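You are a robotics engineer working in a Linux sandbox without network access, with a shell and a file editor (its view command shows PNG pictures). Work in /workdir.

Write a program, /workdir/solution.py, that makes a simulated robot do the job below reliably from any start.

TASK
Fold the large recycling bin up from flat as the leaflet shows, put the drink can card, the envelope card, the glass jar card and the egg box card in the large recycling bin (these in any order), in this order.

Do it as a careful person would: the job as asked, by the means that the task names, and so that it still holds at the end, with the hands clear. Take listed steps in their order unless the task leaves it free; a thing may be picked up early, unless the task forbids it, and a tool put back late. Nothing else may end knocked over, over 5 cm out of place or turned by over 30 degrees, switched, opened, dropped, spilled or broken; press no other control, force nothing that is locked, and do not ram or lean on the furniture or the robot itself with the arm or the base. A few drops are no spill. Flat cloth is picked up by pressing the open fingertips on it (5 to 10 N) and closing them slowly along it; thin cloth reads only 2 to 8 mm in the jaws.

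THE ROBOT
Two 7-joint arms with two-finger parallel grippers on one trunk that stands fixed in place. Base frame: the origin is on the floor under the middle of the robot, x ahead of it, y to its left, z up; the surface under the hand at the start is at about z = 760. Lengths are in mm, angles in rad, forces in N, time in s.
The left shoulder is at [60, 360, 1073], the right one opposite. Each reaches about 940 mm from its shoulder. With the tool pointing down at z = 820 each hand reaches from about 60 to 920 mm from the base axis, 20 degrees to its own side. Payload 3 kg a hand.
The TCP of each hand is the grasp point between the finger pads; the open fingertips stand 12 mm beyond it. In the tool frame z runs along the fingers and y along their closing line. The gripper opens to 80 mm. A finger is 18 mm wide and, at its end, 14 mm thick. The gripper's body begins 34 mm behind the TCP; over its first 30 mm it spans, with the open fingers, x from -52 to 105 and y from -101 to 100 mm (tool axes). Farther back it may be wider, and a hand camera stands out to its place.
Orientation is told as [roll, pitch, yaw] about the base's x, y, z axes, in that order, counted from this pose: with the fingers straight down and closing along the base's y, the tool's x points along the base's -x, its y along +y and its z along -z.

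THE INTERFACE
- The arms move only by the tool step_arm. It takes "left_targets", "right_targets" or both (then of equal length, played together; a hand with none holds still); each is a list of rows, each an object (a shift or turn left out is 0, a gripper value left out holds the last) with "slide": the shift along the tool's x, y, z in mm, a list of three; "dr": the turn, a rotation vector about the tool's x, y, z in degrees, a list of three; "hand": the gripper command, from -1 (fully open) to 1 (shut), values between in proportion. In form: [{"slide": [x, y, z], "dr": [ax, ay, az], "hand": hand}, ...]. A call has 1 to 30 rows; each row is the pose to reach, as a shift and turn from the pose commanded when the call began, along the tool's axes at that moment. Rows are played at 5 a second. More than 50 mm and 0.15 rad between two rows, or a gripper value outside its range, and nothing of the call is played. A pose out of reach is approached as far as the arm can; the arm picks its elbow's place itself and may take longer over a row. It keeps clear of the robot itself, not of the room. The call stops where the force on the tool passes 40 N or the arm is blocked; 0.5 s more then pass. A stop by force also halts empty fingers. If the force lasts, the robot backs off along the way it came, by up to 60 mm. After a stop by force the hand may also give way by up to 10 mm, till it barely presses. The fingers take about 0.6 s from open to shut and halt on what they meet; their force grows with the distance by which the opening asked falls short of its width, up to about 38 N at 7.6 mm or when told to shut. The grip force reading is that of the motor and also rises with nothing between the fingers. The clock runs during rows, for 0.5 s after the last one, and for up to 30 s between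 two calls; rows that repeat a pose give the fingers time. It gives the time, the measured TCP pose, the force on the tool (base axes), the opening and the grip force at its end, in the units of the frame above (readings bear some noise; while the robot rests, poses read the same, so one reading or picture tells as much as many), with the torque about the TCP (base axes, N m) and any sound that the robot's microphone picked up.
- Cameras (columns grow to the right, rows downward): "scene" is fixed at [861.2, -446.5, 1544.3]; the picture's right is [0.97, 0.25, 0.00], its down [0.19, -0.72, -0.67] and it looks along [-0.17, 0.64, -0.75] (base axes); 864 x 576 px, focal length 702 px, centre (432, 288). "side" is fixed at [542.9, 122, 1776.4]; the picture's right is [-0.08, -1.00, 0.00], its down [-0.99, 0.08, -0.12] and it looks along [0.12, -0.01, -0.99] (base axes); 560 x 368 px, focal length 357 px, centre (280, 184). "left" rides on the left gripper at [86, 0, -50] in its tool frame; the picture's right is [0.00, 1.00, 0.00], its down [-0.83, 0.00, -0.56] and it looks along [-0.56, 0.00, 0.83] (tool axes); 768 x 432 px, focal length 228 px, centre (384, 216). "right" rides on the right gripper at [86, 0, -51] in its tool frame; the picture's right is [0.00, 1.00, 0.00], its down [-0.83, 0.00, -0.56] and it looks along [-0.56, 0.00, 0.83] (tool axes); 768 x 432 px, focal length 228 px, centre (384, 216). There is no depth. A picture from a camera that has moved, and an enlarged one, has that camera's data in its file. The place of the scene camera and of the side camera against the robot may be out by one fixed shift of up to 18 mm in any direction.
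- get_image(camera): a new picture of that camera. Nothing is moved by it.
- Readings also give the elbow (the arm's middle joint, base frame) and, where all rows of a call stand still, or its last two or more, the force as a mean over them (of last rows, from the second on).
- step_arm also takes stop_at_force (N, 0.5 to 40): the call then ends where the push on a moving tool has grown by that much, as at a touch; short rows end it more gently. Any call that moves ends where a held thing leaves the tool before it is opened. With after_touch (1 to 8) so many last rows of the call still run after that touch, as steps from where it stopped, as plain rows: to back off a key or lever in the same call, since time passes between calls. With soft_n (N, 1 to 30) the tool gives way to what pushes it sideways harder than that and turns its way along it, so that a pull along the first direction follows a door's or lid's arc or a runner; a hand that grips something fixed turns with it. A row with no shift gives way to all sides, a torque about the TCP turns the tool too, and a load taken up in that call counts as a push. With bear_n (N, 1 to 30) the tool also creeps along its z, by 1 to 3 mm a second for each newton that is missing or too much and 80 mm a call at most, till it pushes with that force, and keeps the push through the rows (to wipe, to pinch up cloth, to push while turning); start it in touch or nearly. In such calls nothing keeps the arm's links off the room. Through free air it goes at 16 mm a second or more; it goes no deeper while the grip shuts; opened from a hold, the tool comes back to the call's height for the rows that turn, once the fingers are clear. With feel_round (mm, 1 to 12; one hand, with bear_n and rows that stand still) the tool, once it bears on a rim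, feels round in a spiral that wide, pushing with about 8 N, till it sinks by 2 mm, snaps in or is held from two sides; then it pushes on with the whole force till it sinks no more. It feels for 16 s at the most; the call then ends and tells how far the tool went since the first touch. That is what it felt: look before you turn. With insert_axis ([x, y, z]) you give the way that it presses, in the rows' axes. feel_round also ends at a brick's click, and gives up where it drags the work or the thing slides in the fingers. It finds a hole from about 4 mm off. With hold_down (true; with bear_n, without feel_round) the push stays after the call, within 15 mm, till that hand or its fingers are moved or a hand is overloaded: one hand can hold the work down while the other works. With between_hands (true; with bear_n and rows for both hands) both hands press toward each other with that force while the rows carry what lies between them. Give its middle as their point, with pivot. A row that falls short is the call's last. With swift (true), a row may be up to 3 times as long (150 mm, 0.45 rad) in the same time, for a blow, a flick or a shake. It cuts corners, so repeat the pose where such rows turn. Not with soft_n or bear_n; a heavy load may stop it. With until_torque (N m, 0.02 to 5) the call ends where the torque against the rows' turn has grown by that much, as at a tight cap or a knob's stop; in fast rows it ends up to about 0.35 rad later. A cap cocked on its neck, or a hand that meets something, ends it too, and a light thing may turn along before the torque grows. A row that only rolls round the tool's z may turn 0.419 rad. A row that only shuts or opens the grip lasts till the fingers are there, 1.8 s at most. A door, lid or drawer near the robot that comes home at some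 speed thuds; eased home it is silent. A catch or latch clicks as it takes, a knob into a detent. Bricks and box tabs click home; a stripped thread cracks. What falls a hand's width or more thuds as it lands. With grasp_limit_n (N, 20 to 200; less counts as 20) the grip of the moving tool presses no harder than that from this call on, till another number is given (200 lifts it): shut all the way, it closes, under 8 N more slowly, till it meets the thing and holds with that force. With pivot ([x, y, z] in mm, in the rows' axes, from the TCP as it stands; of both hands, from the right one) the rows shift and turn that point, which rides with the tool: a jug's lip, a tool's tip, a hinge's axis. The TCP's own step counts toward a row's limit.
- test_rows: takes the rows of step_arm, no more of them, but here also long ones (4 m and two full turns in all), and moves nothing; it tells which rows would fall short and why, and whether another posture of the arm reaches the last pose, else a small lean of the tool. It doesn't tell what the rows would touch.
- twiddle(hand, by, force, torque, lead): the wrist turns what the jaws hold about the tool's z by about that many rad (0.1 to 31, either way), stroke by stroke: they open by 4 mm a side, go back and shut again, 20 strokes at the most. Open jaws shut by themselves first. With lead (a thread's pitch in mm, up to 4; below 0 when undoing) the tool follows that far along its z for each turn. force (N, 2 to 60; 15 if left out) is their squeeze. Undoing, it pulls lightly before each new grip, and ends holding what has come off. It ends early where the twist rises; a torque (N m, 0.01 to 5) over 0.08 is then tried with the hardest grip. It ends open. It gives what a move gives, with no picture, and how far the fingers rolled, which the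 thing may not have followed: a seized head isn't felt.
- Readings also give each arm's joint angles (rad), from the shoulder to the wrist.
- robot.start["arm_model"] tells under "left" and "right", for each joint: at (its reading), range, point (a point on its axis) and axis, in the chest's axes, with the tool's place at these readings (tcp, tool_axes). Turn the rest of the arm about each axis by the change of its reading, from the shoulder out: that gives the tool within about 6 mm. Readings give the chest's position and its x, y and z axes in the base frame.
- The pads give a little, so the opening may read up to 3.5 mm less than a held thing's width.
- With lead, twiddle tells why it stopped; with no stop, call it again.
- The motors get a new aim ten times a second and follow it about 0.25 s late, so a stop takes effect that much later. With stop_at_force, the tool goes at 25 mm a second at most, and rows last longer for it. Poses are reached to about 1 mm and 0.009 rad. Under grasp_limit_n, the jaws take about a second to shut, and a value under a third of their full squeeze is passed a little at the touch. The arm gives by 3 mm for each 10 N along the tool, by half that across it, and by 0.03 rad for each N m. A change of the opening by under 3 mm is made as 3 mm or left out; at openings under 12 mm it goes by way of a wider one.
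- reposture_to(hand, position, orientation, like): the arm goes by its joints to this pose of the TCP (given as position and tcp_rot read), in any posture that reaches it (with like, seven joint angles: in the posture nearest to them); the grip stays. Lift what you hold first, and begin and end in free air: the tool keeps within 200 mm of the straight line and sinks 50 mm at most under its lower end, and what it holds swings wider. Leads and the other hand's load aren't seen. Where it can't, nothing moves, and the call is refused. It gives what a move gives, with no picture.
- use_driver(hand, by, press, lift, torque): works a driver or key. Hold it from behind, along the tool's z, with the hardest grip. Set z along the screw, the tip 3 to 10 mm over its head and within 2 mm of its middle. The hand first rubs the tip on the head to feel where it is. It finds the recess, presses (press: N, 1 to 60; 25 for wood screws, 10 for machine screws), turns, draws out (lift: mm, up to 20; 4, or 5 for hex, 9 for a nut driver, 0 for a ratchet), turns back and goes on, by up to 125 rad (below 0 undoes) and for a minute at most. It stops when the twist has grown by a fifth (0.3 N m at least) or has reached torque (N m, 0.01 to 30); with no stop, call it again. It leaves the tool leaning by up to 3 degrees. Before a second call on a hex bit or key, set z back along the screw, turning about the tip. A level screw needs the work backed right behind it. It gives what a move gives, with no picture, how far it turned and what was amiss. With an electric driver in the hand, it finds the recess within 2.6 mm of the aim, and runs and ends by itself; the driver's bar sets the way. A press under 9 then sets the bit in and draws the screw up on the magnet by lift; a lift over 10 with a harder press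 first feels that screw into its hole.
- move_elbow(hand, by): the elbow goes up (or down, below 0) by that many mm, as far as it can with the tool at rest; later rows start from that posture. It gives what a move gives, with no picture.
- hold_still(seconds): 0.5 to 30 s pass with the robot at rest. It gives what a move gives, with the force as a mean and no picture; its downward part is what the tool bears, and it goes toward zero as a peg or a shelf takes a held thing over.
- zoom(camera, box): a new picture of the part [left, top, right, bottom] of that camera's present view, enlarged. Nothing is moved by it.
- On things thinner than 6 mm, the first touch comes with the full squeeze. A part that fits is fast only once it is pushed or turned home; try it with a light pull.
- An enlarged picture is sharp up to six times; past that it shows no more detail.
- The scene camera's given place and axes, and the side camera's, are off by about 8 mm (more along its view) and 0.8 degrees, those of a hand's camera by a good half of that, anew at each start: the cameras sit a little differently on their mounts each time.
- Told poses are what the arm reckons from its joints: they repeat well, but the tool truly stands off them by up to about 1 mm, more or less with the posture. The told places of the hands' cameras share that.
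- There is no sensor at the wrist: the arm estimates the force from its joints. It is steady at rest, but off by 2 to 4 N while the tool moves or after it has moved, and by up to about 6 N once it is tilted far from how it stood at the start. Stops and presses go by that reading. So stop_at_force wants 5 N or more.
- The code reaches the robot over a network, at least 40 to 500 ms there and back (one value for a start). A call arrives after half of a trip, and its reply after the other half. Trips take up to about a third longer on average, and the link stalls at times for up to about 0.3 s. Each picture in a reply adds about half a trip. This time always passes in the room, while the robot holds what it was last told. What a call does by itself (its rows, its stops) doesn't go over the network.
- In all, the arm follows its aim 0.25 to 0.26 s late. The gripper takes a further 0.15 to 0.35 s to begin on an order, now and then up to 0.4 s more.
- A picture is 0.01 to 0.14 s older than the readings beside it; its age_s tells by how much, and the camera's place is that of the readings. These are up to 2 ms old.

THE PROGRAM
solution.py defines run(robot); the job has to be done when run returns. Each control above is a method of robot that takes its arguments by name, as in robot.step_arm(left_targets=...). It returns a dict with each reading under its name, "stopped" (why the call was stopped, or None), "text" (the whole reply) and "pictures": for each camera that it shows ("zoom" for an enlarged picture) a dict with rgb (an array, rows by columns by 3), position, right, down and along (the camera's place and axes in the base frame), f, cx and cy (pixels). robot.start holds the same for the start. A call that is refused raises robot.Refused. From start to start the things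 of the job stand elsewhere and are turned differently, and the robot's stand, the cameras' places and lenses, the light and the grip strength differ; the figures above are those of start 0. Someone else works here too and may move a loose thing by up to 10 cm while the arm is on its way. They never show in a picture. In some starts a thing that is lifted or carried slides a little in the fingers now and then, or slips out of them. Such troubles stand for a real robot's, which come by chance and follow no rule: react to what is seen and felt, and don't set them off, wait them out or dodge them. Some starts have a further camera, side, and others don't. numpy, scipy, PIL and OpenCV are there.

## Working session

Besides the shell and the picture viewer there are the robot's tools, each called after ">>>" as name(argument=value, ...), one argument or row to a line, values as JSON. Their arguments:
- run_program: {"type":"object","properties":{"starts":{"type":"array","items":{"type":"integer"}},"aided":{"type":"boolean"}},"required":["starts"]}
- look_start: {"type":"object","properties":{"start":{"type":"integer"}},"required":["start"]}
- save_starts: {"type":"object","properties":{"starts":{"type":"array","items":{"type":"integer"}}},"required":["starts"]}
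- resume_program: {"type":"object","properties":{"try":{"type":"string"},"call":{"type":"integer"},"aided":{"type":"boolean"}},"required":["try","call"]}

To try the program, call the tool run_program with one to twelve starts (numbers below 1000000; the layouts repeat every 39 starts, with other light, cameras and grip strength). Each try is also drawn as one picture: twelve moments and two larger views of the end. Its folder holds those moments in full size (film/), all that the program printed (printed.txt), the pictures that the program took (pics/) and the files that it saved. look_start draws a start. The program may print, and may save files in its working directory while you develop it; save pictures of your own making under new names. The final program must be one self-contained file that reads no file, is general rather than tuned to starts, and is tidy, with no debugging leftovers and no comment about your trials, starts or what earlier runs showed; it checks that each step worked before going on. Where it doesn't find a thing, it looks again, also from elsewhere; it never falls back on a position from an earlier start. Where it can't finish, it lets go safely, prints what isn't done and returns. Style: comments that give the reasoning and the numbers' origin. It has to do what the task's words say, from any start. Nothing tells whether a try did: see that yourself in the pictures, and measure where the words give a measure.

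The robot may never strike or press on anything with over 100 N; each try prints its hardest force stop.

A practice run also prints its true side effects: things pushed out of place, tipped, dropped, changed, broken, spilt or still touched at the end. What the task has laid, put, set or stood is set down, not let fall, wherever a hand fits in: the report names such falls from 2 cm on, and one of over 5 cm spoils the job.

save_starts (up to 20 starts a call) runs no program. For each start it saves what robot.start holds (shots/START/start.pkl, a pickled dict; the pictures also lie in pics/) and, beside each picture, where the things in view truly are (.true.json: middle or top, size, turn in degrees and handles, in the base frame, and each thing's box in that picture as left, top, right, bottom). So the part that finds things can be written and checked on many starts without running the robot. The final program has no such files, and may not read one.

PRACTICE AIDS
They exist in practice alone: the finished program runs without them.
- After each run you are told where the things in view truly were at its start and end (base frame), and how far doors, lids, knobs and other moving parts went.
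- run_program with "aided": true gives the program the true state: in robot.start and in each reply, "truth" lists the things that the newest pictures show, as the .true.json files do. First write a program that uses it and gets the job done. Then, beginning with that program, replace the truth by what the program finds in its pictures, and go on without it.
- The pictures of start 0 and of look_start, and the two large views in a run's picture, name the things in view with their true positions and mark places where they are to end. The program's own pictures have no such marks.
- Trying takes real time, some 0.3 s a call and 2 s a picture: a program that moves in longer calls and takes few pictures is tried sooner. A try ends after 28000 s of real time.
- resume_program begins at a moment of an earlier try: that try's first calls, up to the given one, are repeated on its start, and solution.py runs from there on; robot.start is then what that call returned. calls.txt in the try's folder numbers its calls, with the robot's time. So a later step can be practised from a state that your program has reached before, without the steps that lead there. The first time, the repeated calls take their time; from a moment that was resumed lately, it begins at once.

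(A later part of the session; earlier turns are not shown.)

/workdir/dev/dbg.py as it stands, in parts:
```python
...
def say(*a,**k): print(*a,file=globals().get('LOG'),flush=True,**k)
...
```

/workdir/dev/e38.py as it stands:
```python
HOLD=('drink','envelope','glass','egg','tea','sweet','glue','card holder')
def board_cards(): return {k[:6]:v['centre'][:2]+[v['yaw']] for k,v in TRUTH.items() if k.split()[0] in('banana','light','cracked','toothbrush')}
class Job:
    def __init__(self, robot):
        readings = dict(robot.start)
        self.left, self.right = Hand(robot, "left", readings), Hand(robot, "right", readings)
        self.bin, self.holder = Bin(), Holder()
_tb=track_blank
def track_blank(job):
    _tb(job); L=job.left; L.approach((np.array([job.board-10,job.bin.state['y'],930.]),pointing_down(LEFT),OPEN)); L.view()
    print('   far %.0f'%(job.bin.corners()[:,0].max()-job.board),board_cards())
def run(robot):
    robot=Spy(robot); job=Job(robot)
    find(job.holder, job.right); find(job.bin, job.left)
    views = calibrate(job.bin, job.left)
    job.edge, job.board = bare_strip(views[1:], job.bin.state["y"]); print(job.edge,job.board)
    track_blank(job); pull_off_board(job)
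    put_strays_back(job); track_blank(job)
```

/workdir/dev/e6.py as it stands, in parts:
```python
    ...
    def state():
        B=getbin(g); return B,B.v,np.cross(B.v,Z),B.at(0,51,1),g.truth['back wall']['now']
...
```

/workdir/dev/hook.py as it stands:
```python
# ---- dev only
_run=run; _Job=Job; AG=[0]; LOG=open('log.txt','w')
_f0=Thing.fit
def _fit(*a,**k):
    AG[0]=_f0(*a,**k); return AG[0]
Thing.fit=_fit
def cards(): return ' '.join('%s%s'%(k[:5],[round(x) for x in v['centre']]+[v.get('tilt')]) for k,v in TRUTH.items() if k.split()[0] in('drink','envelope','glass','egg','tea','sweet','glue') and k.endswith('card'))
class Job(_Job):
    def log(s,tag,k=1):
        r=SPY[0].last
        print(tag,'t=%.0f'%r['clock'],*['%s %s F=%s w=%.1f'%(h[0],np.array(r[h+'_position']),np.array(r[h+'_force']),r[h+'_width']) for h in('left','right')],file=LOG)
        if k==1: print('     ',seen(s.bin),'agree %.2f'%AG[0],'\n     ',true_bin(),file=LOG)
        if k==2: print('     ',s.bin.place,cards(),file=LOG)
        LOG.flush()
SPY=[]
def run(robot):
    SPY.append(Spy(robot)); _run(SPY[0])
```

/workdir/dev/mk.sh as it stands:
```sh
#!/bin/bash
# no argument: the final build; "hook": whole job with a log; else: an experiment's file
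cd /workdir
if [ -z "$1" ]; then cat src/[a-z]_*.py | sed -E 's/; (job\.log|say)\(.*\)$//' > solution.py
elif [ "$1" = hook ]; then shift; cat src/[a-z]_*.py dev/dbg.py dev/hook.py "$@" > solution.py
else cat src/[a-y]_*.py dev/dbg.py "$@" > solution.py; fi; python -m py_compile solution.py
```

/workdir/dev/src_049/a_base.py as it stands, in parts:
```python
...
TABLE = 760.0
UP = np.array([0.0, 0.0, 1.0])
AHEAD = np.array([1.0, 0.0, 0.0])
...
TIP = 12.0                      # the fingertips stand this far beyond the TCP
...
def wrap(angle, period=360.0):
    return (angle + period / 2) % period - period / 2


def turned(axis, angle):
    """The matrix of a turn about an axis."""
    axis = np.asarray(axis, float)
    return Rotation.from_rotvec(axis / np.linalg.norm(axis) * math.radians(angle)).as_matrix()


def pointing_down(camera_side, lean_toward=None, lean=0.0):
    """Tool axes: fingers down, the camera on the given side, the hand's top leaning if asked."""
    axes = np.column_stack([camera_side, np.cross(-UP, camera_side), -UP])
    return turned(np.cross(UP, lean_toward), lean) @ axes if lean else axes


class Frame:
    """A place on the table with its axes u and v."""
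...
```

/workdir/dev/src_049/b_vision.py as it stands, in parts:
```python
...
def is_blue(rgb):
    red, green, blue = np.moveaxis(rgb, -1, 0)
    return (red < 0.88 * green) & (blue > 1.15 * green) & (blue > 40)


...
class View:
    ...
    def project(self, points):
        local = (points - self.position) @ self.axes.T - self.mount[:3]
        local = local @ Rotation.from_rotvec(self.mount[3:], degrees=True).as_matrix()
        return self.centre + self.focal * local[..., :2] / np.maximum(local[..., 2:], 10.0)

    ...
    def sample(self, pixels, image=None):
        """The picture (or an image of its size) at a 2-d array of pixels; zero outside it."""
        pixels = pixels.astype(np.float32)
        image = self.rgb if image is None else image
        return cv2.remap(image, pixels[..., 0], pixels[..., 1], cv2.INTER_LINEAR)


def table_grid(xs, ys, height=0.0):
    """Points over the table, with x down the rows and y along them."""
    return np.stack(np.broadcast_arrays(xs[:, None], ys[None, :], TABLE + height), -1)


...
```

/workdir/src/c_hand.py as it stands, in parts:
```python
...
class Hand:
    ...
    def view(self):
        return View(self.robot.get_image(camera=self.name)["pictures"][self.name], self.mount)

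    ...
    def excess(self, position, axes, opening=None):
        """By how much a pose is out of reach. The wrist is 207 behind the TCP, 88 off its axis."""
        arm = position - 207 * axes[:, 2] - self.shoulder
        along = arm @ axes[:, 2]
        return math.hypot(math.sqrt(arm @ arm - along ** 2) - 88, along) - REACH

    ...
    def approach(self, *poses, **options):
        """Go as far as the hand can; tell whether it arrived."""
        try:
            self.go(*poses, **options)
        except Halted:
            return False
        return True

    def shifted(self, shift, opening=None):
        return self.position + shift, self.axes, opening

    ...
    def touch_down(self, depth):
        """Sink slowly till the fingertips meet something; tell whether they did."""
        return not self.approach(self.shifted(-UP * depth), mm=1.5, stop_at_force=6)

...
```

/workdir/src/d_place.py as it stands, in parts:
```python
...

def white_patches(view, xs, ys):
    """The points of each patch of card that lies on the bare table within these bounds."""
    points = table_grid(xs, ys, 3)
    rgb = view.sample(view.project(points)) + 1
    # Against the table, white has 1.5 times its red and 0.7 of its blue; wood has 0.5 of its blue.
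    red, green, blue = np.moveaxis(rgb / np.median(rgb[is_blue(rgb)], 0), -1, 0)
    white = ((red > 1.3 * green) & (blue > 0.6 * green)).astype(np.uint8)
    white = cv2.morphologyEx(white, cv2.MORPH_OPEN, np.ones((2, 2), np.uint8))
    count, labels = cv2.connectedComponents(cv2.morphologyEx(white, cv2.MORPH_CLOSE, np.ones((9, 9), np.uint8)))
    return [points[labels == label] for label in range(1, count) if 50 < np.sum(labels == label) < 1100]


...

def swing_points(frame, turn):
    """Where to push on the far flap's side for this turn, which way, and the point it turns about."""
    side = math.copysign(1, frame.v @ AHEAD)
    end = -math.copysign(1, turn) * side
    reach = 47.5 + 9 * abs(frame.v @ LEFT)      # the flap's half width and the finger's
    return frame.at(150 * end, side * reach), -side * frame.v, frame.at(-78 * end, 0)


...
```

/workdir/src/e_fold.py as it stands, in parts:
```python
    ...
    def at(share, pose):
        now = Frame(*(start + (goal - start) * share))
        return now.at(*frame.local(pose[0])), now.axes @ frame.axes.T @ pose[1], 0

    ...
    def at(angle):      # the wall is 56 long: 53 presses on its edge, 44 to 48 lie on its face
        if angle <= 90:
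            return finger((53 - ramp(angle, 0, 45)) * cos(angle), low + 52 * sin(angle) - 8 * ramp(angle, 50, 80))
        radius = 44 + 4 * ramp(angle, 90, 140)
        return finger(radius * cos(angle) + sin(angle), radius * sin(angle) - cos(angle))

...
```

```bash
cd /workdir; cp -r src dev/src_066; python - <<'E'
p='src/d_place.py'; s=open(p).read()
a=s.index("def white_patches"); b=s.index("def swing_points")
new='''def lying_cards(view, xs, ys):
    """A frame for each card whose near corner lies on the bare table within these bounds."""
    points = table_grid(xs, ys, 3)
    rgb = view.sample(view.project(points)) + 1
    # Against the table, white has 1.5 times its red and 0.7 of its blue; wood has 0.5 of its blue.
    red, green, blue = np.moveaxis(rgb / np.median(rgb[is_blue(rgb)], 0), -1, 0)
    white = ((red > 1.3 * green) & (blue > 0.6 * green)).astype(np.uint8)
    white = cv2.morphologyEx(white, cv2.MORPH_OPEN, np.ones((2, 2), np.uint8))
    count, labels = cv2.connectedComponents(cv2.morphologyEx(white, cv2.MORPH_CLOSE, np.ones((9, 9), np.uint8)))

    def boxed(patch, yaw):      # how much of the bounds a box round the patch takes in
        own, every = (part[..., :2] @ turned(UP, yaw)[:2, :2] for part in (patch, points))
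        return np.sum(((every >= own.min(0)) & (every <= own.max(0))).all(-1))

    cards = []
    for patch in (points[labels == label] for label in range(1, count)):
        if 80 < len(patch) < 1100:
            yaw = min(range(-90, 0, 3), key=functools.partial(boxed, patch))
            x, y, _ = turned(UP, yaw) @ ((patch @ turned(UP, yaw)).min(0) + 13.5)   # white is 24 to 30 wide
            cards.append(Frame(x, y, wrap(yaw, 90)))
    return cards


def take_by_edges(hand, card, axes):
    """Pinch a lying card gently by two edges, a millimetre over the table; tell whether it came."""
    position = card.at(0, 0, TIP)
    if hand.approach((position + UP * 80, axes, 44), (position + UP * 8, axes, 44)) and hand.touch_down(11):
        hand.approach(*[hand.shifted(UP, 0)] * 8, grasp_limit_n=20)
    hand.approach(hand.shifted(UP * 10))
    return 26 < hand.width < 32


def put_strays_back(job):
    """Put back cards that have come along with the blank; they follow it by 70 at the most."""
    hand, y = job.left, job.bin.state["y"]
    hand.approach((np.array([job.board - 40, y, TABLE + 150]), pointing_down(-AHEAD), 0))
    for card in lying_cards(hand.view(), job.board + np.arange(-90, -4), y + np.arange(-180, 180)):
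        axes = pointing_down(-card.u); say("stray", card.origin, np.degrees(np.arctan2(card.u[1], card.u[0])))
        if hand.excess(card.at(0, 0, TIP) + 32 * AHEAD, axes) < 0:
            if take_by_edges(hand, card, axes):
                hand.approach(hand.shifted(32 * AHEAD))
                hand.touch_down(13)
            hand.approach(*[hand.shifted(UP, 40)] * 3, hand.shifted(UP * 70, 40), grasp_limit_n=200)


'''
open(p,'w').write(s[:a]+new+s[b:])
E
dev/mk.sh dev/e38.py
```

```text
(no output)
```

>>> run_program(
  starts=[25,29,37],
  aided=true,
)

```text
start 25: the program ran to its end; ended at 59 s after 35 calls; force stops 0; side effects: none; picture: runs/067_start25/film.png
truly, at the start (base frame, mm): large recycling bin middle [599.0, 113.0, 763.0], turned -43.0 degrees; drink can card middle [507.0, -195.0, 786.0], turned 8.0 degrees; large recycling bin top [602.0, 116.0, 764.0], turned -43.0 degrees; envelope card middle [598.0, -181.0, 786.0], turned 8.0 degrees; glass jar card middle [521.0, -136.0, 786.0], turned 8.0 degrees; egg box card middle [612.0, -123.0, 786.0], turned 8.0 degrees; tea bag card middle [552.0, -188.0, 786.0], turned 8.0 degrees; card holder middle [571.0, -157.0, 769.0], turned 8.0 degrees; glue tube card middle [567.0, -129.0, 786.0], turned 8.0 degrees; sweet wrapper card middle [643.0, -175.0, 786.0], turned 8.0 degrees; large recycling bin back wall middle [653.0, 171.0, 763.0], turned to 0.0 degrees (shut 90.0, open 0.0); large recycling bin left back ear middle [582.0, 235.0, 762.0], turned to -0.0 degrees (shut 90.0, open 0.0); large recycling bin right back ear middle [722.0, 105.0, 764.0], turned to 0.0 degrees (shut 90.0, open 0.0); banana peel card middle [745.0, 125.0, 762.0], turned -59.0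 degrees; large recycling bin left outer wall middle [522.0, 184.0, 762.0], turned to 0.2 degrees (shut 90.0, open 0.0); large recycling bin right outer wall middle [676.0, 42.0, 764.0], turned to 0.1 degrees (shut 90.0, open 0.0)
truly, at the end (base frame, mm): large recycling bin middle [460.0, 110.0, 761.0], turned -39.0 degrees; drink can card middle [507.0, -195.0, 786.0], turned 8.0 degrees; large recycling bin top [463.0, 113.0, 762.0], turned -39.0 degrees; envelope card middle [598.0, -181.0, 786.0], turned 8.0 degrees; glass jar card middle [521.0, -136.0, 786.0], turned 8.0 degrees; egg box card middle [612.0, -123.0, 786.0], turned 8.0 degrees; banana peel card middle [745.0, 123.0, 762.0], turned -82.0 degrees; cracked cup card middle [775.0, 55.0, 762.0], turned -89.0 degrees; large recycling bin right back ear middle [584.0, 110.0, 761.0], turned to 0.6 degrees (shut 90.0, open 0.0); light bulb card middle [737.0, -14.0, 762.0], turned -42.0 degrees; large recycling bin right inner wall middle [589.0, 6.0, 761.0], turned to 0.2 degrees (shut 90.0, open 0.0); large recycling bin right wall top middle [565.0, 25.0, 761.0], turned to 0.1 degrees (shut 90.0, open 0.0); large recycling bin right outer wall middle [541.0, 44.0, 761.0], turned to 0.0 degrees (shut 90.0, open 0.0); toothbrush card middle [835.0, -5.0, 762.0], turned -99.0 degrees; large recycling bin back wall middle [511.0, 172.0, 761.0], turned to 0.3 degrees (shut 90.0, open 0.0); bottle card middle [785.0, -85.0, 762.0], turned -119.0 degrees
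truly, parts that move: large recycling bin back wall turns from 90 (shut) to 0 (open) degrees: 0 at the start, 0 to 2.9 on the way, 0.3 at the end; large recycling bin left back ear turns from 90 (shut) to 0 (open) degrees: -0 at the start, -0 to 0.5 on the way, 0.5 at the end; large recycling bin right back ear turns from 90 (shut) to 0 (open) degrees: 0 at the start, 0 to 2 on the way, 0.6 at the end; large recycling bin left outer wall turns from 90 (shut) to 0 (open) degrees: 0.2 at the start, 0 to 0.4 on the way, 0 at the end; large recycling bin right outer wall turns from 90 (shut) to 0 (open) degrees: 0.1 at the start, -0 to 1.8 on the way, 0 at the end; large recycling bin left inner wall turns from 90 (shut) to 0 (open) degrees: 0 at the start, 0 to 0 on the way, 0 at the end; large recycling bin left wall top turns from 90 (shut) to 0 (open) degrees: 0.1 at the start, -0 to 0.1 on the way, -0 at the end; large recycling bin left front ear turns from 90 (shut) to 0 (open) degrees: 0.3 at the start, 0.3 to 0.5 on the way, 0.3 at the end
382.0 700.0
   far 72 {'banana': [745.0, 125.0, -59.0], 'cracke': [775.0, 55.0, -89.0], 'light ': [740.0, -15.0, -57.0]}
drag x=599.6 y=111.5 yaw=137.2 [-150.   -0.   -0.] 38
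   far -61 {'banana': [745.0, 124.0, -82.0], 'cracke': [775.0, 55.0, -89.0], 'light ': [706.0, -13.0, -42.0], 'toothb': [835.0, -5.0, -99.0]}
stray [702.6 -11.1 760. ] -42.0
   far -61 {'banana': [745.0, 123.0, -82.0], 'cracke': [775.0, 55.0, -89.0], 'light ': [737.0, -14.0, -42.0], 'toothb': [835.0, -5.0, -99.0]}

start 29: the program ran to its end; ended at 69 s after 35 calls; force stops 0; side effects: none; picture: runs/067_start29/film.png
truly, at the start (base frame, mm): large recycling bin middle [659.0, 117.0, 762.0], turned -175.0 degrees; drink can card middle [575.0, -252.0, 786.0], turned -95.0 degrees; large recycling bin top [659.0, 113.0, 763.0], turned -175.0 degrees; envelope card middle [568.0, -344.0, 786.0], turned -95.0 degrees; glass jar card middle [629.0, -280.0, 786.0], turned -95.0 degrees; egg box card middle [622.0, -371.0, 786.0], turned -95.0 degrees; tea bag card middle [571.0, -298.0, 786.0], turned -95.0 degrees; sweet wrapper card middle [564.0, -390.0, 786.0], turned -95.0 degrees; glue tube card middle [625.0, -325.0, 786.0], turned -95.0 degrees; card holder middle [598.0, -323.0, 769.0], turned -95.0 degrees; large recycling bin right inner wall middle [494.0, 102.0, 761.0], turned to 0.1 degrees (shut 90.0, open 0.0); large recycling bin right wall top middle [524.0, 105.0, 761.0], turned to 0.2 degrees (shut 90.0, open 0.0); large recycling bin right outer wall middle [555.0, 108.0, 761.0], turned to 0.6 degrees (shut 90.0, open 0.0); large recycling bin right back ear middle [570.0, 31.0, 761.0], turned to 0.2 degrees (shut 90.0, open 0.0); large recycling bin right front ear middle [557.0, 186.0, 761.0], turned to 0.2 degrees (shut 90.0, open 0.0); large recycling bin back wall middle [666.0, 37.0, 762.0], turned to -0.0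 degrees (shut 90.0, open 0.0)
truly, at the end (base frame, mm): large recycling bin middle [507.0, 115.0, 761.0], turned -173.0 degrees; drink can card middle [575.0, -252.0, 786.0], turned -95.0 degrees; large recycling bin top [508.0, 111.0, 762.0], turned -173.0 degrees; envelope card middle [568.0, -344.0, 786.0], turned -95.0 degrees; glass jar card middle [629.0, -280.0, 786.0], turned -95.0 degrees; egg box card middle [622.0, -371.0, 786.0], turned -95.0 degrees; banana peel card middle [765.0, 129.0, 762.0], turned -60.0 degrees; large recycling bin left inner wall middle [671.0, 134.0, 762.0], turned to 0.7 degrees (shut 90.0, open 0.0); large recycling bin left wall top middle [641.0, 131.0, 761.0], turned to 0.7 degrees (shut 90.0, open 0.0); cracked cup card middle [825.0, 55.0, 762.0], turned -89.0 degrees; large recycling bin left outer wall middle [611.0, 127.0, 761.0], turned to 0.0 degrees (shut 90.0, open 0.0); light bulb card middle [790.0, -15.0, 762.0], turned -57.0 degrees; large recycling bin left back ear middle [611.0, 49.0, 761.0], turned to 0.6 degrees (shut 90.0, open 0.0); large recycling bin left front ear middle [593.0, 204.0, 761.0], turned to 0.8 degrees (shut 90.0, open 0.0); toothbrush card middle [885.0, -5.0, 762.0], turned -99.0 degrees; tea bag card middle [571.0, -298.0, 786.0], turned -95.0 degrees
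truly, parts that move: large recycling bin right inner wall turns from 90 (shut) to 0 (open) degrees: 0.1 at the start, 0.1 to 0.1 on the way, 0.1 at the end; large recycling bin right wall top turns from 90 (shut) to 0 (open) degrees: 0.2 at the start, -0.1 to 0.2 on the way, -0.1 at the end; large recycling bin right outer wall turns from 90 (shut) to 0 (open) degrees: 0.6 at the start, 0 to 0.6 on the way, 0 at the end; large recycling bin right back ear turns from 90 (shut) to 0 (open) degrees: 0.2 at the start, 0.2 to 0.5 on the way, 0.4 at the end; large recycling bin right front ear turns from 90 (shut) to 0 (open) degrees: 0.2 at the start, 0.2 to 0.6 on the way, 0.4 at the end; large recycling bin back wall turns from 90 (shut) to 0 (open) degrees: -0 at the start, -0 to 0.1 on the way, 0.1 at the end; large recycling bin front wall turns from 90 (shut) to 0 (open) degrees: -0 at the start, -0 to 0.2 on the way, 0.2 at the end; large recycling bin left front ear turns from 90 (shut) to 0 (open) degrees: -0 at the start, -0 to 0.8 on the way, 0.8 at the end
431.0 750.0
   far 107 {'cracke': [825.0, 55.0, -89.0], 'light ': [790.0, -15.0, -57.0]}
drag x=660.6 y=116.9 yaw=5.2 [-150.   -0.   -0.] 38
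   far -45 {'banana': [734.0, 128.0, -61.0], 'cracke': [825.0, 55.0, -89.0], 'light ': [790.0, -15.0, -57.0], 'toothb': [885.0, -5.0, -99.0]}
stray [734.4 129.3 760. ] 29.999999999999996
   far -45 {'banana': [765.0, 129.0, -60.0], 'cracke': [825.0, 55.0, -89.0], 'light ': [790.0, -15.0, -57.0], 'toothb': [885.0, -5.0, -99.0]}

start 37: the program ran to its end; ended at 49 s after 35 calls; force stops 0; side effects: none; picture: runs/067_start37/film.png
truly, at the start (base frame, mm): large recycling bin middle [573.0, 141.0, 763.0], turned 163.0 degrees; drink can card middle [434.0, -154.0, 786.0], turned -5.0 degrees; large recycling bin top [572.0, 137.0, 764.0], turned 163.0 degrees; envelope card middle [525.0, -162.0, 786.0], turned -5.0 degrees; glass jar card middle [461.0, -101.0, 786.0], turned -5.0 degrees; egg box card middle [553.0, -108.0, 786.0], turned -5.0 degrees; large recycling bin right front ear middle [505.0, 244.0, 761.0], turned to 0.2 degrees (shut 90.0, open 0.0); large recycling bin front wall middle [597.0, 217.0, 762.0], turned to 0.0 degrees (shut 90.0, open 0.0); large recycling bin right outer wall middle [473.0, 172.0, 762.0], turned to 0.2 degrees (shut 90.0, open 0.0); sweet wrapper card middle [571.0, -166.0, 786.0], turned -5.0 degrees; large recycling bin right wall top middle [444.0, 182.0, 761.0], turned to 0.1 degrees (shut 90.0, open 0.0); large recycling bin right inner wall middle [415.0, 191.0, 761.0], turned to 0.1 degrees (shut 90.0, open 0.0); tea bag card middle [480.0, -158.0, 786.0], turned -5.0 degrees; glue tube card middle [507.0, -104.0, 786.0], turned -5.0 degrees; large recycling bin right back ear middle [458.0, 95.0, 762.0], turned to -0.0 degrees (shut 90.0, open 0.0); large recycling bin left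 front ear middle [687.0, 187.0, 763.0], turned to -0.0 degrees (shut 90.0, open 0.0)
truly, at the end (base frame, mm): large recycling bin middle [462.0, 141.0, 761.0], turned 161.0 degrees; drink can card middle [434.0, -154.0, 786.0], turned -5.0 degrees; large recycling bin top [461.0, 137.0, 762.0], turned 161.0 degrees; envelope card middle [525.0, -162.0, 786.0], turned -5.0 degrees; glass jar card middle [461.0, -101.0, 786.0], turned -5.0 degrees; egg box card middle [553.0, -108.0, 786.0], turned -5.0 degrees; banana peel card middle [700.0, 53.0, 762.0], turned -72.0 degrees; large recycling bin left inner wall middle [619.0, 88.0, 761.0], turned to -0.0 degrees (shut 90.0, open 0.0); large recycling bin left wall top middle [590.0, 98.0, 761.0], turned to -0.0 degrees (shut 90.0, open 0.0); large recycling bin left front ear middle [577.0, 184.0, 761.0], turned to 0.5 degrees (shut 90.0, open 0.0); cracked cup card middle [775.0, 55.0, 762.0], turned -89.0 degrees; large recycling bin left outer wall middle [561.0, 108.0, 761.0], turned to 0.0 degrees (shut 90.0, open 0.0); light bulb card middle [740.0, -15.0, 762.0], turned -57.0 degrees; large recycling bin left back ear middle [528.0, 37.0, 761.0], turned to 0.7 degrees (shut 90.0, open 0.0); toothbrush card middle [835.0, -5.0, 762.0], turned -99.0 degrees; large recycling bin front wall middle [487.0, 216.0, 761.0], turned to 0.2 degrees (shut 90.0, open 0.0)
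truly, parts that move: large recycling bin right front ear turns from 90 (shut) to 0 (open) degrees: 0.2 at the start, 0.2 to 0.6 on the way, 0.5 at the end; large recycling bin front wall turns from 90 (shut) to 0 (open) degrees: 0 at the start, 0 to 0.2 on the way, 0.2 at the end; large recycling bin right outer wall turns from 90 (shut) to 0 (open) degrees: 0.2 at the start, 0 to 0.4 on the way, 0 at the end; large recycling bin right wall top turns from 90 (shut) to 0 (open) degrees: 0.1 at the start, -0.1 to 0.1 on the way, -0.1 at the end; large recycling bin right inner wall turns from 90 (shut) to 0 (open) degrees: 0.1 at the start, 0.1 to 0.1 on the way, 0.1 at the end; large recycling bin right back ear turns from 90 (shut) to 0 (open) degrees: -0 at the start, -0 to 0.1 on the way, 0.1 at the end; large recycling bin left front ear turns from 90 (shut) to 0 (open) degrees: -0 at the start, -0 to 0.5 on the way, 0.5 at the end; large recycling bin back wall turns from 90 (shut) to 0 (open) degrees: -0 at the start, -0 to 0.1 on the way, 0.1 at the end
380.0 700.0
   far 70 {'banana': [677.0, 49.0, -80.0], 'cracke': [775.0, 55.0, -89.0], 'light ': [740.0, -15.0, -57.0]}
drag x=572.8 y=140.6 yaw=163.0 [-142.8   -0.    -0. ] 38
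   far -41 {'banana': [669.0, 51.0, -72.0], 'cracke': [775.0, 55.0, -89.0], 'light ': [740.0, -15.0, -57.0], 'toothb': [835.0, -5.0, -99.0]}
stray [670.2  55.4 760. ] 18.0
   far -42 {'banana': [700.0, 53.0, -72.0], 'cracke': [775.0, 55.0, -89.0], 'light ': [740.0, -15.0, -57.0], 'toothb': [835.0, -5.0, -99.0]}
```

```bash
cd /workdir; dev/mk.sh hook
```

```text
(no output)
```

>>> run_program(
  starts=[3901,3902,3903,3904,3906,3907,3908,3909,3910,3912,3913,3914],
  aided=true,
)

```text
start 3901: the program ran to its end; ended at 503 s after 253 calls; force stops 0; side effects: none; picture: runs/068_start3901/film.png
truly, at the start (base frame, mm): large recycling bin middle [640.0, 166.0, 761.0], turned -124.0 degrees; drink can card middle [544.0, -169.0, 786.0], turned 29.0 degrees; large recycling bin top [643.0, 164.0, 762.0], turned -124.0 degrees; envelope card middle [624.0, -125.0, 786.0], turned 29.0 degrees; glass jar card middle [537.0, -109.0, 786.0], turned 29.0 degrees; egg box card middle [618.0, -65.0, 786.0], turned 29.0 degrees; tea bag card middle [584.0, -147.0, 786.0], turned 29.0 degrees; sweet wrapper card middle [665.0, -103.0, 786.0], turned 29.0 degrees; glue tube card middle [577.0, -87.0, 786.0], turned 29.0 degrees; card holder middle [591.0, -112.0, 769.0], turned 29.0 degrees; large recycling bin front wall middle [574.0, 211.0, 761.0], turned to 0.0 degrees (shut 90.0, open 0.0); large recycling bin right front ear middle [522.0, 131.0, 761.0], turned to 0.0 degrees (shut 90.0, open 0.0); large recycling bin right outer wall middle [581.0, 80.0, 761.0], turned to -0.0 degrees (shut 90.0, open 0.0); large recycling bin left front ear middle [630.0, 289.0, 761.0], turned to -0.0 degrees (shut 90.0, open 0.0); large recycling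 bin right wall top middle [564.0, 55.0, 761.0], turned to 0.0 degrees (shut 90.0, open 0.0); large recycling bin left outer wall middle [699.0, 253.0, 761.0], turned to 0.0 degrees (shut 90.0, open 0.0)
truly, at the end (base frame, mm): 
truly, parts that move: large recycling bin front wall turns from 90 (shut) to 0 (open) degrees: 0 at the start, 0 to 154.3 on the way, 89.9 at the end; large recycling bin right front ear turns from 90 (shut) to 0 (open) degrees: 0 at the start, -30.4 to 172.1 on the way, 89.4 at the end; large recycling bin right outer wall turns from 90 (shut) to 0 (open) degrees: -0 at the start, -0.4 to 90 on the way, 89.5 at the end; large recycling bin left front ear turns from 90 (shut) to 0 (open) degrees: -0 at the start, -30.4 to 172.1 on the way, 89.4 at the end; large recycling bin right wall top turns from 90 (shut) to 0 (open) degrees: 0 at the start, -1.1 to 101.3 on the way, 91 at the end; large recycling bin left outer wall turns from 90 (shut) to 0 (open) degrees: 0 at the start, 0 to 90.4 on the way, 89.5 at the end; large recycling bin right inner wall turns from 90 (shut) to 0 (open) degrees: 0 at the start, 0 to 96.7 on the way, 88.3 at the end; large recycling bin left wall top turns from 90 (shut) to 0 (open) degrees: 0 at the start, 0 to 103.4 on the way, 92.2 at the end

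start 3902: the program ran to its end; ended at 537 s after 298 calls; force stops 0; side effects: none; picture: runs/068_start3902/film.png
truly, at the start (base frame, mm): large recycling bin middle [665.0, 274.0, 761.0], turned -113.0 degrees; drink can card middle [735.0, -119.0, 786.0], turned 140.0 degrees; large recycling bin top [669.0, 273.0, 762.0], turned -113.0 degrees; envelope card middle [665.0, -60.0, 786.0], turned 140.0 degrees; glass jar card middle [681.0, -147.0, 786.0], turned 140.0 degrees; egg box card middle [611.0, -88.0, 786.0], turned 140.0 degrees; glue tube card middle [646.0, -118.0, 786.0], turned 140.0 degrees; large recycling bin right front ear middle [556.0, 217.0, 761.0], turned to -0.0 degrees (shut 90.0, open 0.0); sweet wrapper card middle [630.0, -30.0, 786.0], turned 140.0 degrees; large recycling bin right wall top middle [612.0, 150.0, 761.0], turned to -0.0 degrees (shut 90.0, open 0.0); large recycling bin right inner wall middle [600.0, 122.0, 761.0], turned to -0.0 degrees (shut 90.0, open 0.0); large recycling bin right outer wall middle [624.0, 178.0, 761.0], turned to 0.0 degrees (shut 90.0, open 0.0); card holder middle [664.0, -96.0, 769.0], turned 140.0 degrees; large recycling bin front wall middle [592.0, 306.0, 761.0], turned to -0.0 degrees (shut 90.0, open 0.0); tea bag card middle [700.0, -90.0, 786.0], turned 140.0 degrees; large recycling bin right back ear middle [699.0, 156.0, 761.0], turned to -0.0 degrees (shut 90.0, open 0.0)
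truly, at the end (base frame, mm): large recycling bin middle [545.0, 219.0, 761.0], turned 90.0 degrees; drink can card middle [562.0, 245.0, 763.0], turned -180.0 degrees; large recycling bin top [541.0, 219.0, 762.0], turned 90.0 degrees; envelope card middle [562.0, 192.0, 763.0], turned -180.0 degrees; glass jar card middle [525.0, 244.0, 763.0], turned -180.0 degrees; egg box card middle [527.0, 190.0, 763.0], turned -179.0 degrees; large recycling bin right wall top middle [545.0, 293.0, 818.0], turned to 94.1 degrees (shut 90.0, open 0.0); large recycling bin right back ear middle [516.0, 293.0, 788.0], turned to 89.4 degrees (shut 90.0, open 0.0); large recycling bin right outer wall middle [545.0, 295.0, 790.0], turned to 89.5 degrees (shut 90.0, open 0.0); large recycling bin right inner wall middle [545.0, 290.0, 790.0], turned to 85.2 degrees (shut 90.0, open 0.0); large recycling bin right front ear middle [574.0, 293.0, 788.0], turned to 89.4 degrees (shut 90.0, open 0.0); large recycling bin back wall middle [494.0, 219.0, 790.0], turned to 90.2 degrees (shut 90.0, open 0.0)
truly, parts that move: large recycling bin right front ear turns from 90 (shut) to 0 (open) degrees: -0 at the start, -27.5 to 172.1 on the way, 89.4 at the end; large recycling bin right wall top turns from 90 (shut) to 0 (open) degrees: -0 at the start, -0.9 to 103.5 on the way, 94.1 at the end; large recycling bin right inner wall turns from 90 (shut) to 0 (open) degrees: -0 at the start, -0 to 99.1 on the way, 85.2 at the end; large recycling bin right outer wall turns from 90 (shut) to 0 (open) degrees: 0 at the start, -0.1 to 90.4 on the way, 89.5 at the end; large recycling bin front wall turns from 90 (shut) to 0 (open) degrees: -0 at the start, -0 to 153.6 on the way, 89.9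 at the end; large recycling bin right back ear turns from 90 (shut) to 0 (open) degrees: -0 at the start, -32.1 to 172.1 on the way, 89.4 at the end; large recycling bin left front ear turns from 90 (shut) to 0 (open) degrees: -0 at the start, -27.5 to 172.1 on the way, 89.4 at the end; large recycling bin back wall turns from 90 (shut) to 0 (open) degrees: -0 at the start, -0 to 154.8 on the way, 90.2 at the end

start 3903: the program ran to its end; ended at 493 s after 274 calls; force stops 0; side effects: none; picture: runs/068_start3903/film.png
truly, at the start (base frame, mm): large recycling bin middle [624.0, 191.0, 761.0], turned 154.0 degrees; drink can card middle [671.0, -257.0, 786.0], turned 55.0 degrees; large recycling bin top [622.0, 187.0, 762.0], turned 154.0 degrees; envelope card middle [725.0, -182.0, 786.0], turned 55.0 degrees; glass jar card middle [639.0, -206.0, 786.0], turned 55.0 degrees; egg box card middle [692.0, -131.0, 786.0], turned 55.0 degrees; large recycling bin right outer wall middle [530.0, 237.0, 761.0], turned to -0.0 degrees (shut 90.0, open 0.0); large recycling bin front wall middle [659.0, 262.0, 761.0], turned to -0.0 degrees (shut 90.0, open 0.0); large recycling bin right front ear middle [572.0, 303.0, 761.0], turned to -0.0 degrees (shut 90.0, open 0.0); tea bag card middle [698.0, -220.0, 786.0], turned 55.0 degrees; large recycling bin back wall middle [589.0, 119.0, 761.0], turned to -0.0 degrees (shut 90.0, open 0.0); large recycling bin right wall top middle [503.0, 250.0, 761.0], turned to -0.0 degrees (shut 90.0, open 0.0); large recycling bin right back ear middle [504.0, 163.0, 761.0], turned to -0.0 degrees (shut 90.0, open 0.0); large recycling bin right inner wall middle [475.0, 263.0, 761.0], turned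 to 0.0 degrees (shut 90.0, open 0.0); glue tube card middle [666.0, -168.0, 786.0], turned 55.0 degrees; large recycling bin left outer wall middle [718.0, 145.0, 761.0], turned to 0.3 degrees (shut 90.0, open 0.0)
truly, at the end (base frame, mm): large recycling bin middle [545.0, 218.0, 761.0], turned -90.0 degrees; drink can card middle [562.0, 243.0, 763.0], turned -180.0 degrees; large recycling bin top [549.0, 218.0, 762.0], turned -90.0 degrees; envelope card middle [561.0, 188.0, 763.0], turned -180.0 degrees; glass jar card middle [525.0, 242.0, 763.0], turned 180.0 degrees; egg box card middle [525.0, 189.0, 763.0], turned -180.0 degrees; large recycling bin left wall top middle [545.0, 292.0, 818.0], turned to 90.0 degrees (shut 90.0, open 0.0); large recycling bin left front ear middle [516.0, 292.0, 788.0], turned to 89.4 degrees (shut 90.0, open 0.0); large recycling bin left outer wall middle [545.0, 294.0, 790.0], turned to 89.5 degrees (shut 90.0, open 0.0); large recycling bin left inner wall middle [545.0, 289.0, 790.0], turned to 89.2 degrees (shut 90.0, open 0.0); large recycling bin left back ear middle [573.0, 292.0, 788.0], turned to 89.4 degrees (shut 90.0, open 0.0); large recycling bin front wall middle [494.0, 218.0, 790.0], turned to 90.1 degrees (shut 90.0, open 0.0)
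truly, parts that move: large recycling bin right outer wall turns from 90 (shut) to 0 (open) degrees: -0 at the start, -0 to 90.4 on the way, 89.5 at the end; large recycling bin front wall turns from 90 (shut) to 0 (open) degrees: -0 at the start, -0 to 154.4 on the way, 90.1 at the end; large recycling bin right front ear turns from 90 (shut) to 0 (open) degrees: -0 at the start, -30.5 to 172.1 on the way, 89.4 at the end; large recycling bin back wall turns from 90 (shut) to 0 (open) degrees: -0 at the start, -0 to 153.2 on the way, 90.2 at the end; large recycling bin right wall top turns from 90 (shut) to 0 (open) degrees: -0 at the start, -0.1 to 103.4 on the way, 91.7 at the end; large recycling bin right back ear turns from 90 (shut) to 0 (open) degrees: -0 at the start, -27.5 to 172.1 on the way, 89.4 at the end; large recycling bin right inner wall turns from 90 (shut) to 0 (open) degrees: 0 at the start, -0.1 to 104.4 on the way, 87.5 at the end; large recycling bin left outer wall turns from 90 (shut) to 0 (open) degrees: 0.3 at the start, -0.1 to 90.4 on the way, 89.5 at the end

start 3904: the program ran to its end; ended at 342 s after 172 calls; force stops 0; side effects: none; picture: runs/068_start3904/film.png
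truly, at the start (base frame, mm): large recycling bin middle [620.0, 141.0, 761.0], turned 146.0 degrees; drink can card middle [576.0, -172.0, 786.0], turned -61.0 degrees; large recycling bin top [618.0, 138.0, 762.0], turned 146.0 degrees; envelope card middle [620.0, -253.0, 786.0], turned -61.0 degrees; glass jar card middle [636.0, -165.0, 786.0], turned -61.0 degrees; egg box card middle [680.0, -246.0, 786.0], turned -61.0 degrees; tea bag card middle [598.0, -212.0, 786.0], turned -61.0 degrees; large recycling bin right front ear middle [583.0, 259.0, 761.0], turned to -0.0 degrees (shut 90.0, open 0.0); large recycling bin front wall middle [664.0, 208.0, 761.0], turned to -0.0 degrees (shut 90.0, open 0.0); sweet wrapper card middle [642.0, -293.0, 786.0], turned -61.0 degrees; large recycling bin right outer wall middle [533.0, 199.0, 761.0], turned to -0.0 degrees (shut 90.0, open 0.0); card holder middle [634.0, -219.0, 769.0], turned -61.0 degrees; glue tube card middle [658.0, -206.0, 786.0], turned -61.0 degrees; large recycling bin right wall top middle [507.0, 216.0, 761.0], turned to 0.0 degrees (shut 90.0, open 0.0); large recycling bin right inner wall middle [482.0, 233.0, 761.0], turned to 0.0 degrees (shut 90.0, open 0.0); large recycling bin left front ear middle [743.0, 153.0, 761.0], turned to 0.0 degrees (shut 90.0, open 0.0)
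truly, at the end (base frame, mm): large recycling bin middle [558.0, 248.0, 761.0], turned 92.0 degrees; drink can card middle [576.0, -172.0, 786.0], turned -61.0 degrees; large recycling bin top [554.0, 248.0, 762.0], turned 92.0 degrees; envelope card middle [620.0, -253.0, 786.0], turned -61.0 degrees; glass jar card middle [636.0, -165.0, 786.0], turned -61.0 degrees; egg box card middle [680.0, -246.0, 786.0], turned -61.0 degrees; large recycling bin right wall top middle [554.0, 360.0, 808.0], turned to 53.0 degrees (shut 90.0, open 0.0); large recycling bin right inner wall middle [555.0, 332.0, 818.0], turned to 60.1 degrees (shut 90.0, open 0.0); large recycling bin right back ear middle [527.0, 321.0, 788.0], turned to 89.0 degrees (shut 90.0, open 0.0); large recycling bin right outer wall middle [555.0, 342.0, 783.0], turned to 50.8 degrees (shut 90.0, open 0.0); large recycling bin right front ear middle [586.0, 323.0, 789.0], turned to 88.8 degrees (shut 90.0, open 0.0); large recycling bin back wall middle [507.0, 247.0, 790.0], turned to 89.8 degrees (shut 90.0, open 0.0); sweet wrapper card middle [642.0, -293.0, 786.0], turned -61.0 degrees; large recycling bin front wall middle [610.0, 250.0, 790.0], turned to 86.9 degrees (shut 90.0, open 0.0)
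truly, parts that move: large recycling bin right front ear turns from 90 (shut) to 0 (open) degrees: -0 at the start, -28.3 to 172 on the way, 88.8 at the end; large recycling bin front wall turns from 90 (shut) to 0 (open) degrees: -0 at the start, -0 to 153.9 on the way, 86.9 at the end; large recycling bin right outer wall turns from 90 (shut) to 0 (open) degrees: -0 at the start, -0 to 90.4 on the way, 50.8 at the end; large recycling bin right wall top turns from 90 (shut) to 0 (open) degrees: 0 at the start, 0 to 102.9 on the way, 53 at the end; large recycling bin right inner wall turns from 90 (shut) to 0 (open) degrees: 0 at the start, 0 to 102.7 on the way, 60.1 at the end; large recycling bin left front ear turns from 90 (shut) to 0 (open) degrees: 0 at the start, -28.3 to 1.3 on the way, -12 at the end; large recycling bin right back ear turns from 90 (shut) to 0 (open) degrees: -0 at the start, -29.9 to 172 on the way, 89 at the end; large recycling bin back wall turns from 90 (shut) to 0 (open) degrees: -0 at the start, -0 to 154.2 on the way, 89.8 at the end
I had to stop: I have lost sight of the bin.
Not done: the bin isn't folded up, and no card is in it.

start 3906: the program ran to its end; ended at 558 s after 253 calls; force stops 0; side effects: none; picture: runs/068_start3906/film.png
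truly, at the start (base frame, mm): large recycling bin middle [770.0, 176.0, 761.0], turned 103.0 degrees; drink can card middle [785.0, -155.0, 786.0], turned -149.0 degrees; large recycling bin top [766.0, 175.0, 762.0], turned 103.0 degrees; envelope card middle [706.0, -202.0, 786.0], turned -149.0 degrees; glass jar card middle [794.0, -215.0, 786.0], turned -149.0 degrees; egg box card middle [715.0, -262.0, 786.0], turned -149.0 degrees; sweet wrapper card middle [666.0, -226.0, 786.0], turned -149.0 degrees; glue tube card middle [754.0, -239.0, 786.0], turned -149.0 degrees; card holder middle [740.0, -215.0, 769.0], turned -149.0 degrees; tea bag card middle [746.0, -179.0, 786.0], turned -149.0 degrees; large recycling bin right back ear middle [672.0, 251.0, 761.0], turned to -0.0 degrees (shut 90.0, open 0.0); large recycling bin back wall middle [693.0, 158.0, 761.0], turned to -0.0 degrees (shut 90.0, open 0.0); large recycling bin right outer wall middle [746.0, 278.0, 761.0], turned to 0.0 degrees (shut 90.0, open 0.0); large recycling bin right wall top middle [739.0, 308.0, 761.0], turned to -0.0 degrees (shut 90.0, open 0.0); large recycling bin left back ear middle [717.0, 65.0, 761.0], turned to 0.0 degrees (shut 90.0, open 0.0); large recycling bin right inner wall middle [732.0, 337.0, 761.0], turned to -0.0 degrees (shut 90.0, open 0.0)
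truly, at the end (base frame, mm): 
truly, parts that move: large recycling bin right back ear turns from 90 (shut) to 0 (open) degrees: -0 at the start, -27.5 to 172.1 on the way, 89.4 at the end; large recycling bin back wall turns from 90 (shut) to 0 (open) degrees: -0 at the start, -0 to 153.5 on the way, 90 at the end; large recycling bin right outer wall turns from 90 (shut) to 0 (open) degrees: 0 at the start, 0 to 90.4 on the way, 89.5 at the end; large recycling bin right wall top turns from 90 (shut) to 0 (open) degrees: -0 at the start, -0 to 103.6 on the way, 93.2 at the end; large recycling bin left back ear turns from 90 (shut) to 0 (open) degrees: 0 at the start, -27.5 to 172.1 on the way, 89.4 at the end; large recycling bin right inner wall turns from 90 (shut) to 0 (open) degrees: -0 at the start, -0 to 104.7 on the way, 86 at the end; large recycling bin left outer wall turns from 90 (shut) to 0 (open) degrees: 0 at the start, -0.1 to 90.4 on the way, 89.5 at the end; large recycling bin left wall top turns from 90 (shut) to 0 (open) degrees: -0 at the start, -1 to 103.3 on the way, 91.1 at the end

start 3907: the program ran to its end; ended at 559 s after 274 calls; force stops 1, the hardest at 40 N; side effects: none; picture: runs/068_start3907/film.png
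truly, at the start (base frame, mm): large recycling bin middle [633.0, 70.0, 762.0], turned -144.0 degrees; drink can card middle [509.0, -295.0, 786.0], turned 47.0 degrees; large recycling bin top [635.0, 67.0, 763.0], turned -144.0 degrees; envelope card middle [572.0, -228.0, 786.0], turned 47.0 degrees; glass jar card middle [484.0, -240.0, 786.0], turned 47.0 degrees; egg box card middle [547.0, -173.0, 786.0], turned 47.0 degrees; large recycling bin left front ear middle [664.0, 189.0, 763.0], turned to -0.0 degrees (shut 90.0, open 0.0); large recycling bin front wall middle [586.0, 134.0, 762.0], turned to 0.0 degrees (shut 90.0, open 0.0); large recycling bin left outer wall middle [717.0, 132.0, 763.0], turned to 0.5 degrees (shut 90.0, open 0.0); tea bag card middle [541.0, -261.0, 786.0], turned 47.0 degrees; large recycling bin left wall top middle [742.0, 150.0, 764.0], turned to 0.0 degrees (shut 90.0, open 0.0); large recycling bin left inner wall middle [767.0, 167.0, 764.0], turned to 0.0 degrees (shut 90.0, open 0.0); glue tube card middle [516.0, -206.0, 786.0], turned 47.0 degrees; large recycling bin right front ear middle [510.0, 77.0, 761.0], turned to 0.1 degrees (shut 90.0, open 0.0); card holder middle [536.0, -226.0, 769.0], turned 47.0 degrees; large recycling bin left back ear middle [756.0, 63.0, 763.0], turned to -0.0 degrees (shut 90.0, open 0.0)
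truly, at the end (base frame, mm): large recycling bin middle [507.0, 182.0, 761.0], turned 90.0 degrees; drink can card middle [523.0, 207.0, 763.0], turned 180.0 degrees; large recycling bin top [503.0, 182.0, 762.0], turned 90.0 degrees; envelope card middle [522.0, 154.0, 763.0], turned 179.0 degrees; glass jar card middle [489.0, 209.0, 763.0], turned 179.0 degrees; egg box card middle [487.0, 154.0, 763.0], turned 179.0 degrees; large recycling bin right wall top middle [507.0, 256.0, 818.0], turned to 92.4 degrees (shut 90.0, open 0.0); large recycling bin right back ear middle [479.0, 256.0, 788.0], turned to 89.4 degrees (shut 90.0, open 0.0); large recycling bin right outer wall middle [507.0, 258.0, 790.0], turned to 89.5 degrees (shut 90.0, open 0.0); large recycling bin right inner wall middle [507.0, 253.0, 790.0], turned to 86.9 degrees (shut 90.0, open 0.0); tea bag card middle [539.0, -260.0, 786.0], turned 46.0 degrees; large recycling bin right front ear middle [536.0, 256.0, 788.0], turned to 89.4 degrees (shut 90.0, open 0.0); glue tube card middle [515.0, -205.0, 786.0], turned 46.0 degrees; large recycling bin back wall middle [457.0, 182.0, 790.0], turned to 90.1 degrees (shut 90.0, open 0.0); card holder middle [535.0, -224.0, 769.0], turned 46.0 degrees
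truly, parts that move: large recycling bin left front ear turns from 90 (shut) to 0 (open) degrees: -0 at the start, -33.4 to 172 on the way, 89.4 at the end; large recycling bin front wall turns from 90 (shut) to 0 (open) degrees: 0 at the start, 0 to 155 on the way, 90.1 at the end; large recycling bin left outer wall turns from 90 (shut) to 0 (open) degrees: 0.5 at the start, 0 to 90.4 on the way, 89.5 at the end; large recycling bin left wall top turns from 90 (shut) to 0 (open) degrees: 0 at the start, 0 to 103.6 on the way, 93.4 at the end; large recycling bin left inner wall turns from 90 (shut) to 0 (open) degrees: 0 at the start, 0 to 102.2 on the way, 85.8 at the end; large recycling bin right front ear turns from 90 (shut) to 0 (open) degrees: 0.1 at the start, -33.4 to 172 on the way, 89.4 at the end; large recycling bin left back ear turns from 90 (shut) to 0 (open) degrees: -0 at the start, -34.9 to 172 on the way, 89.4 at the end; large recycling bin right inner wall turns from 90 (shut) to 0 (open) degrees: 0 at the start, -0.1 to 97.1 on the way, 86.9 at the end

start 3908: the program ran to its end; ended at 504 s after 242 calls; force stops 0; side effects: none; picture: runs/068_start3908/film.png
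truly, at the start (base frame, mm): large recycling bin middle [668.0, 218.0, 761.0], turned 108.0 degrees; drink can card middle [640.0, -278.0, 786.0], turned 114.0 degrees; large recycling bin top [664.0, 216.0, 762.0], turned 108.0 degrees; envelope card middle [602.0, -195.0, 786.0], turned 114.0 degrees; glass jar card middle [580.0, -281.0, 786.0], turned 114.0 degrees; egg box card middle [542.0, -197.0, 786.0], turned 114.0 degrees; tea bag card middle [621.0, -236.0, 786.0], turned 114.0 degrees; glue tube card middle [561.0, -239.0, 786.0], turned 114.0 degrees; card holder middle [586.0, -227.0, 769.0], turned 114.0 degrees; large recycling bin back wall middle [592.0, 194.0, 761.0], turned to -0.0 degrees (shut 90.0, open 0.0); sweet wrapper card middle [583.0, -153.0, 786.0], turned 114.0 degrees; large recycling bin left back ear middle [623.0, 103.0, 761.0], turned to 0.0 degrees (shut 90.0, open 0.0); large recycling bin right back ear middle [565.0, 285.0, 761.0], turned to -0.0 degrees (shut 90.0, open 0.0); large recycling bin left outer wall middle [700.0, 118.0, 761.0], turned to 0.0 degrees (shut 90.0, open 0.0); large recycling bin right outer wall middle [636.0, 317.0, 761.0], turned to 0.0 degrees (shut 90.0, open 0.0); large recycling bin left wall top middle [709.0, 89.0, 761.0], turned to -0.0 degrees (shut 90.0, open 0.0)
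truly, at the end (base frame, mm): 
truly, parts that move: large recycling bin back wall turns from 90 (shut) to 0 (open) degrees: -0 at the start, -0 to 154.3 on the way, 89.5 at the end; large recycling bin left back ear turns from 90 (shut) to 0 (open) degrees: 0 at the start, -30.1 to 172 on the way, 89.4 at the end; large recycling bin right back ear turns from 90 (shut) to 0 (open) degrees: -0 at the start, -30.2 to 172 on the way, 89.4 at the end; large recycling bin left outer wall turns from 90 (shut) to 0 (open) degrees: 0 at the start, -0.6 to 90.4 on the way, 89.5 at the end; large recycling bin right outer wall turns from 90 (shut) to 0 (open) degrees: 0 at the start, 0 to 90.4 on the way, 89.5 at the end; large recycling bin left wall top turns from 90 (shut) to 0 (open) degrees: -0 at the start, -1 to 103.4 on the way, 92 at the end; large recycling bin right wall top turns from 90 (shut) to 0 (open) degrees: -0 at the start, -0 to 103.5 on the way, 91.4 at the end; large recycling bin right inner wall turns from 90 (shut) to 0 (open) degrees: -0 at the start, -0 to 90.9 on the way, 87.9 at the end

start 3909: the program ran to its end; ended at 468 s after 246 calls; force stops 0; side effects: none; picture: runs/068_start3909/film.png
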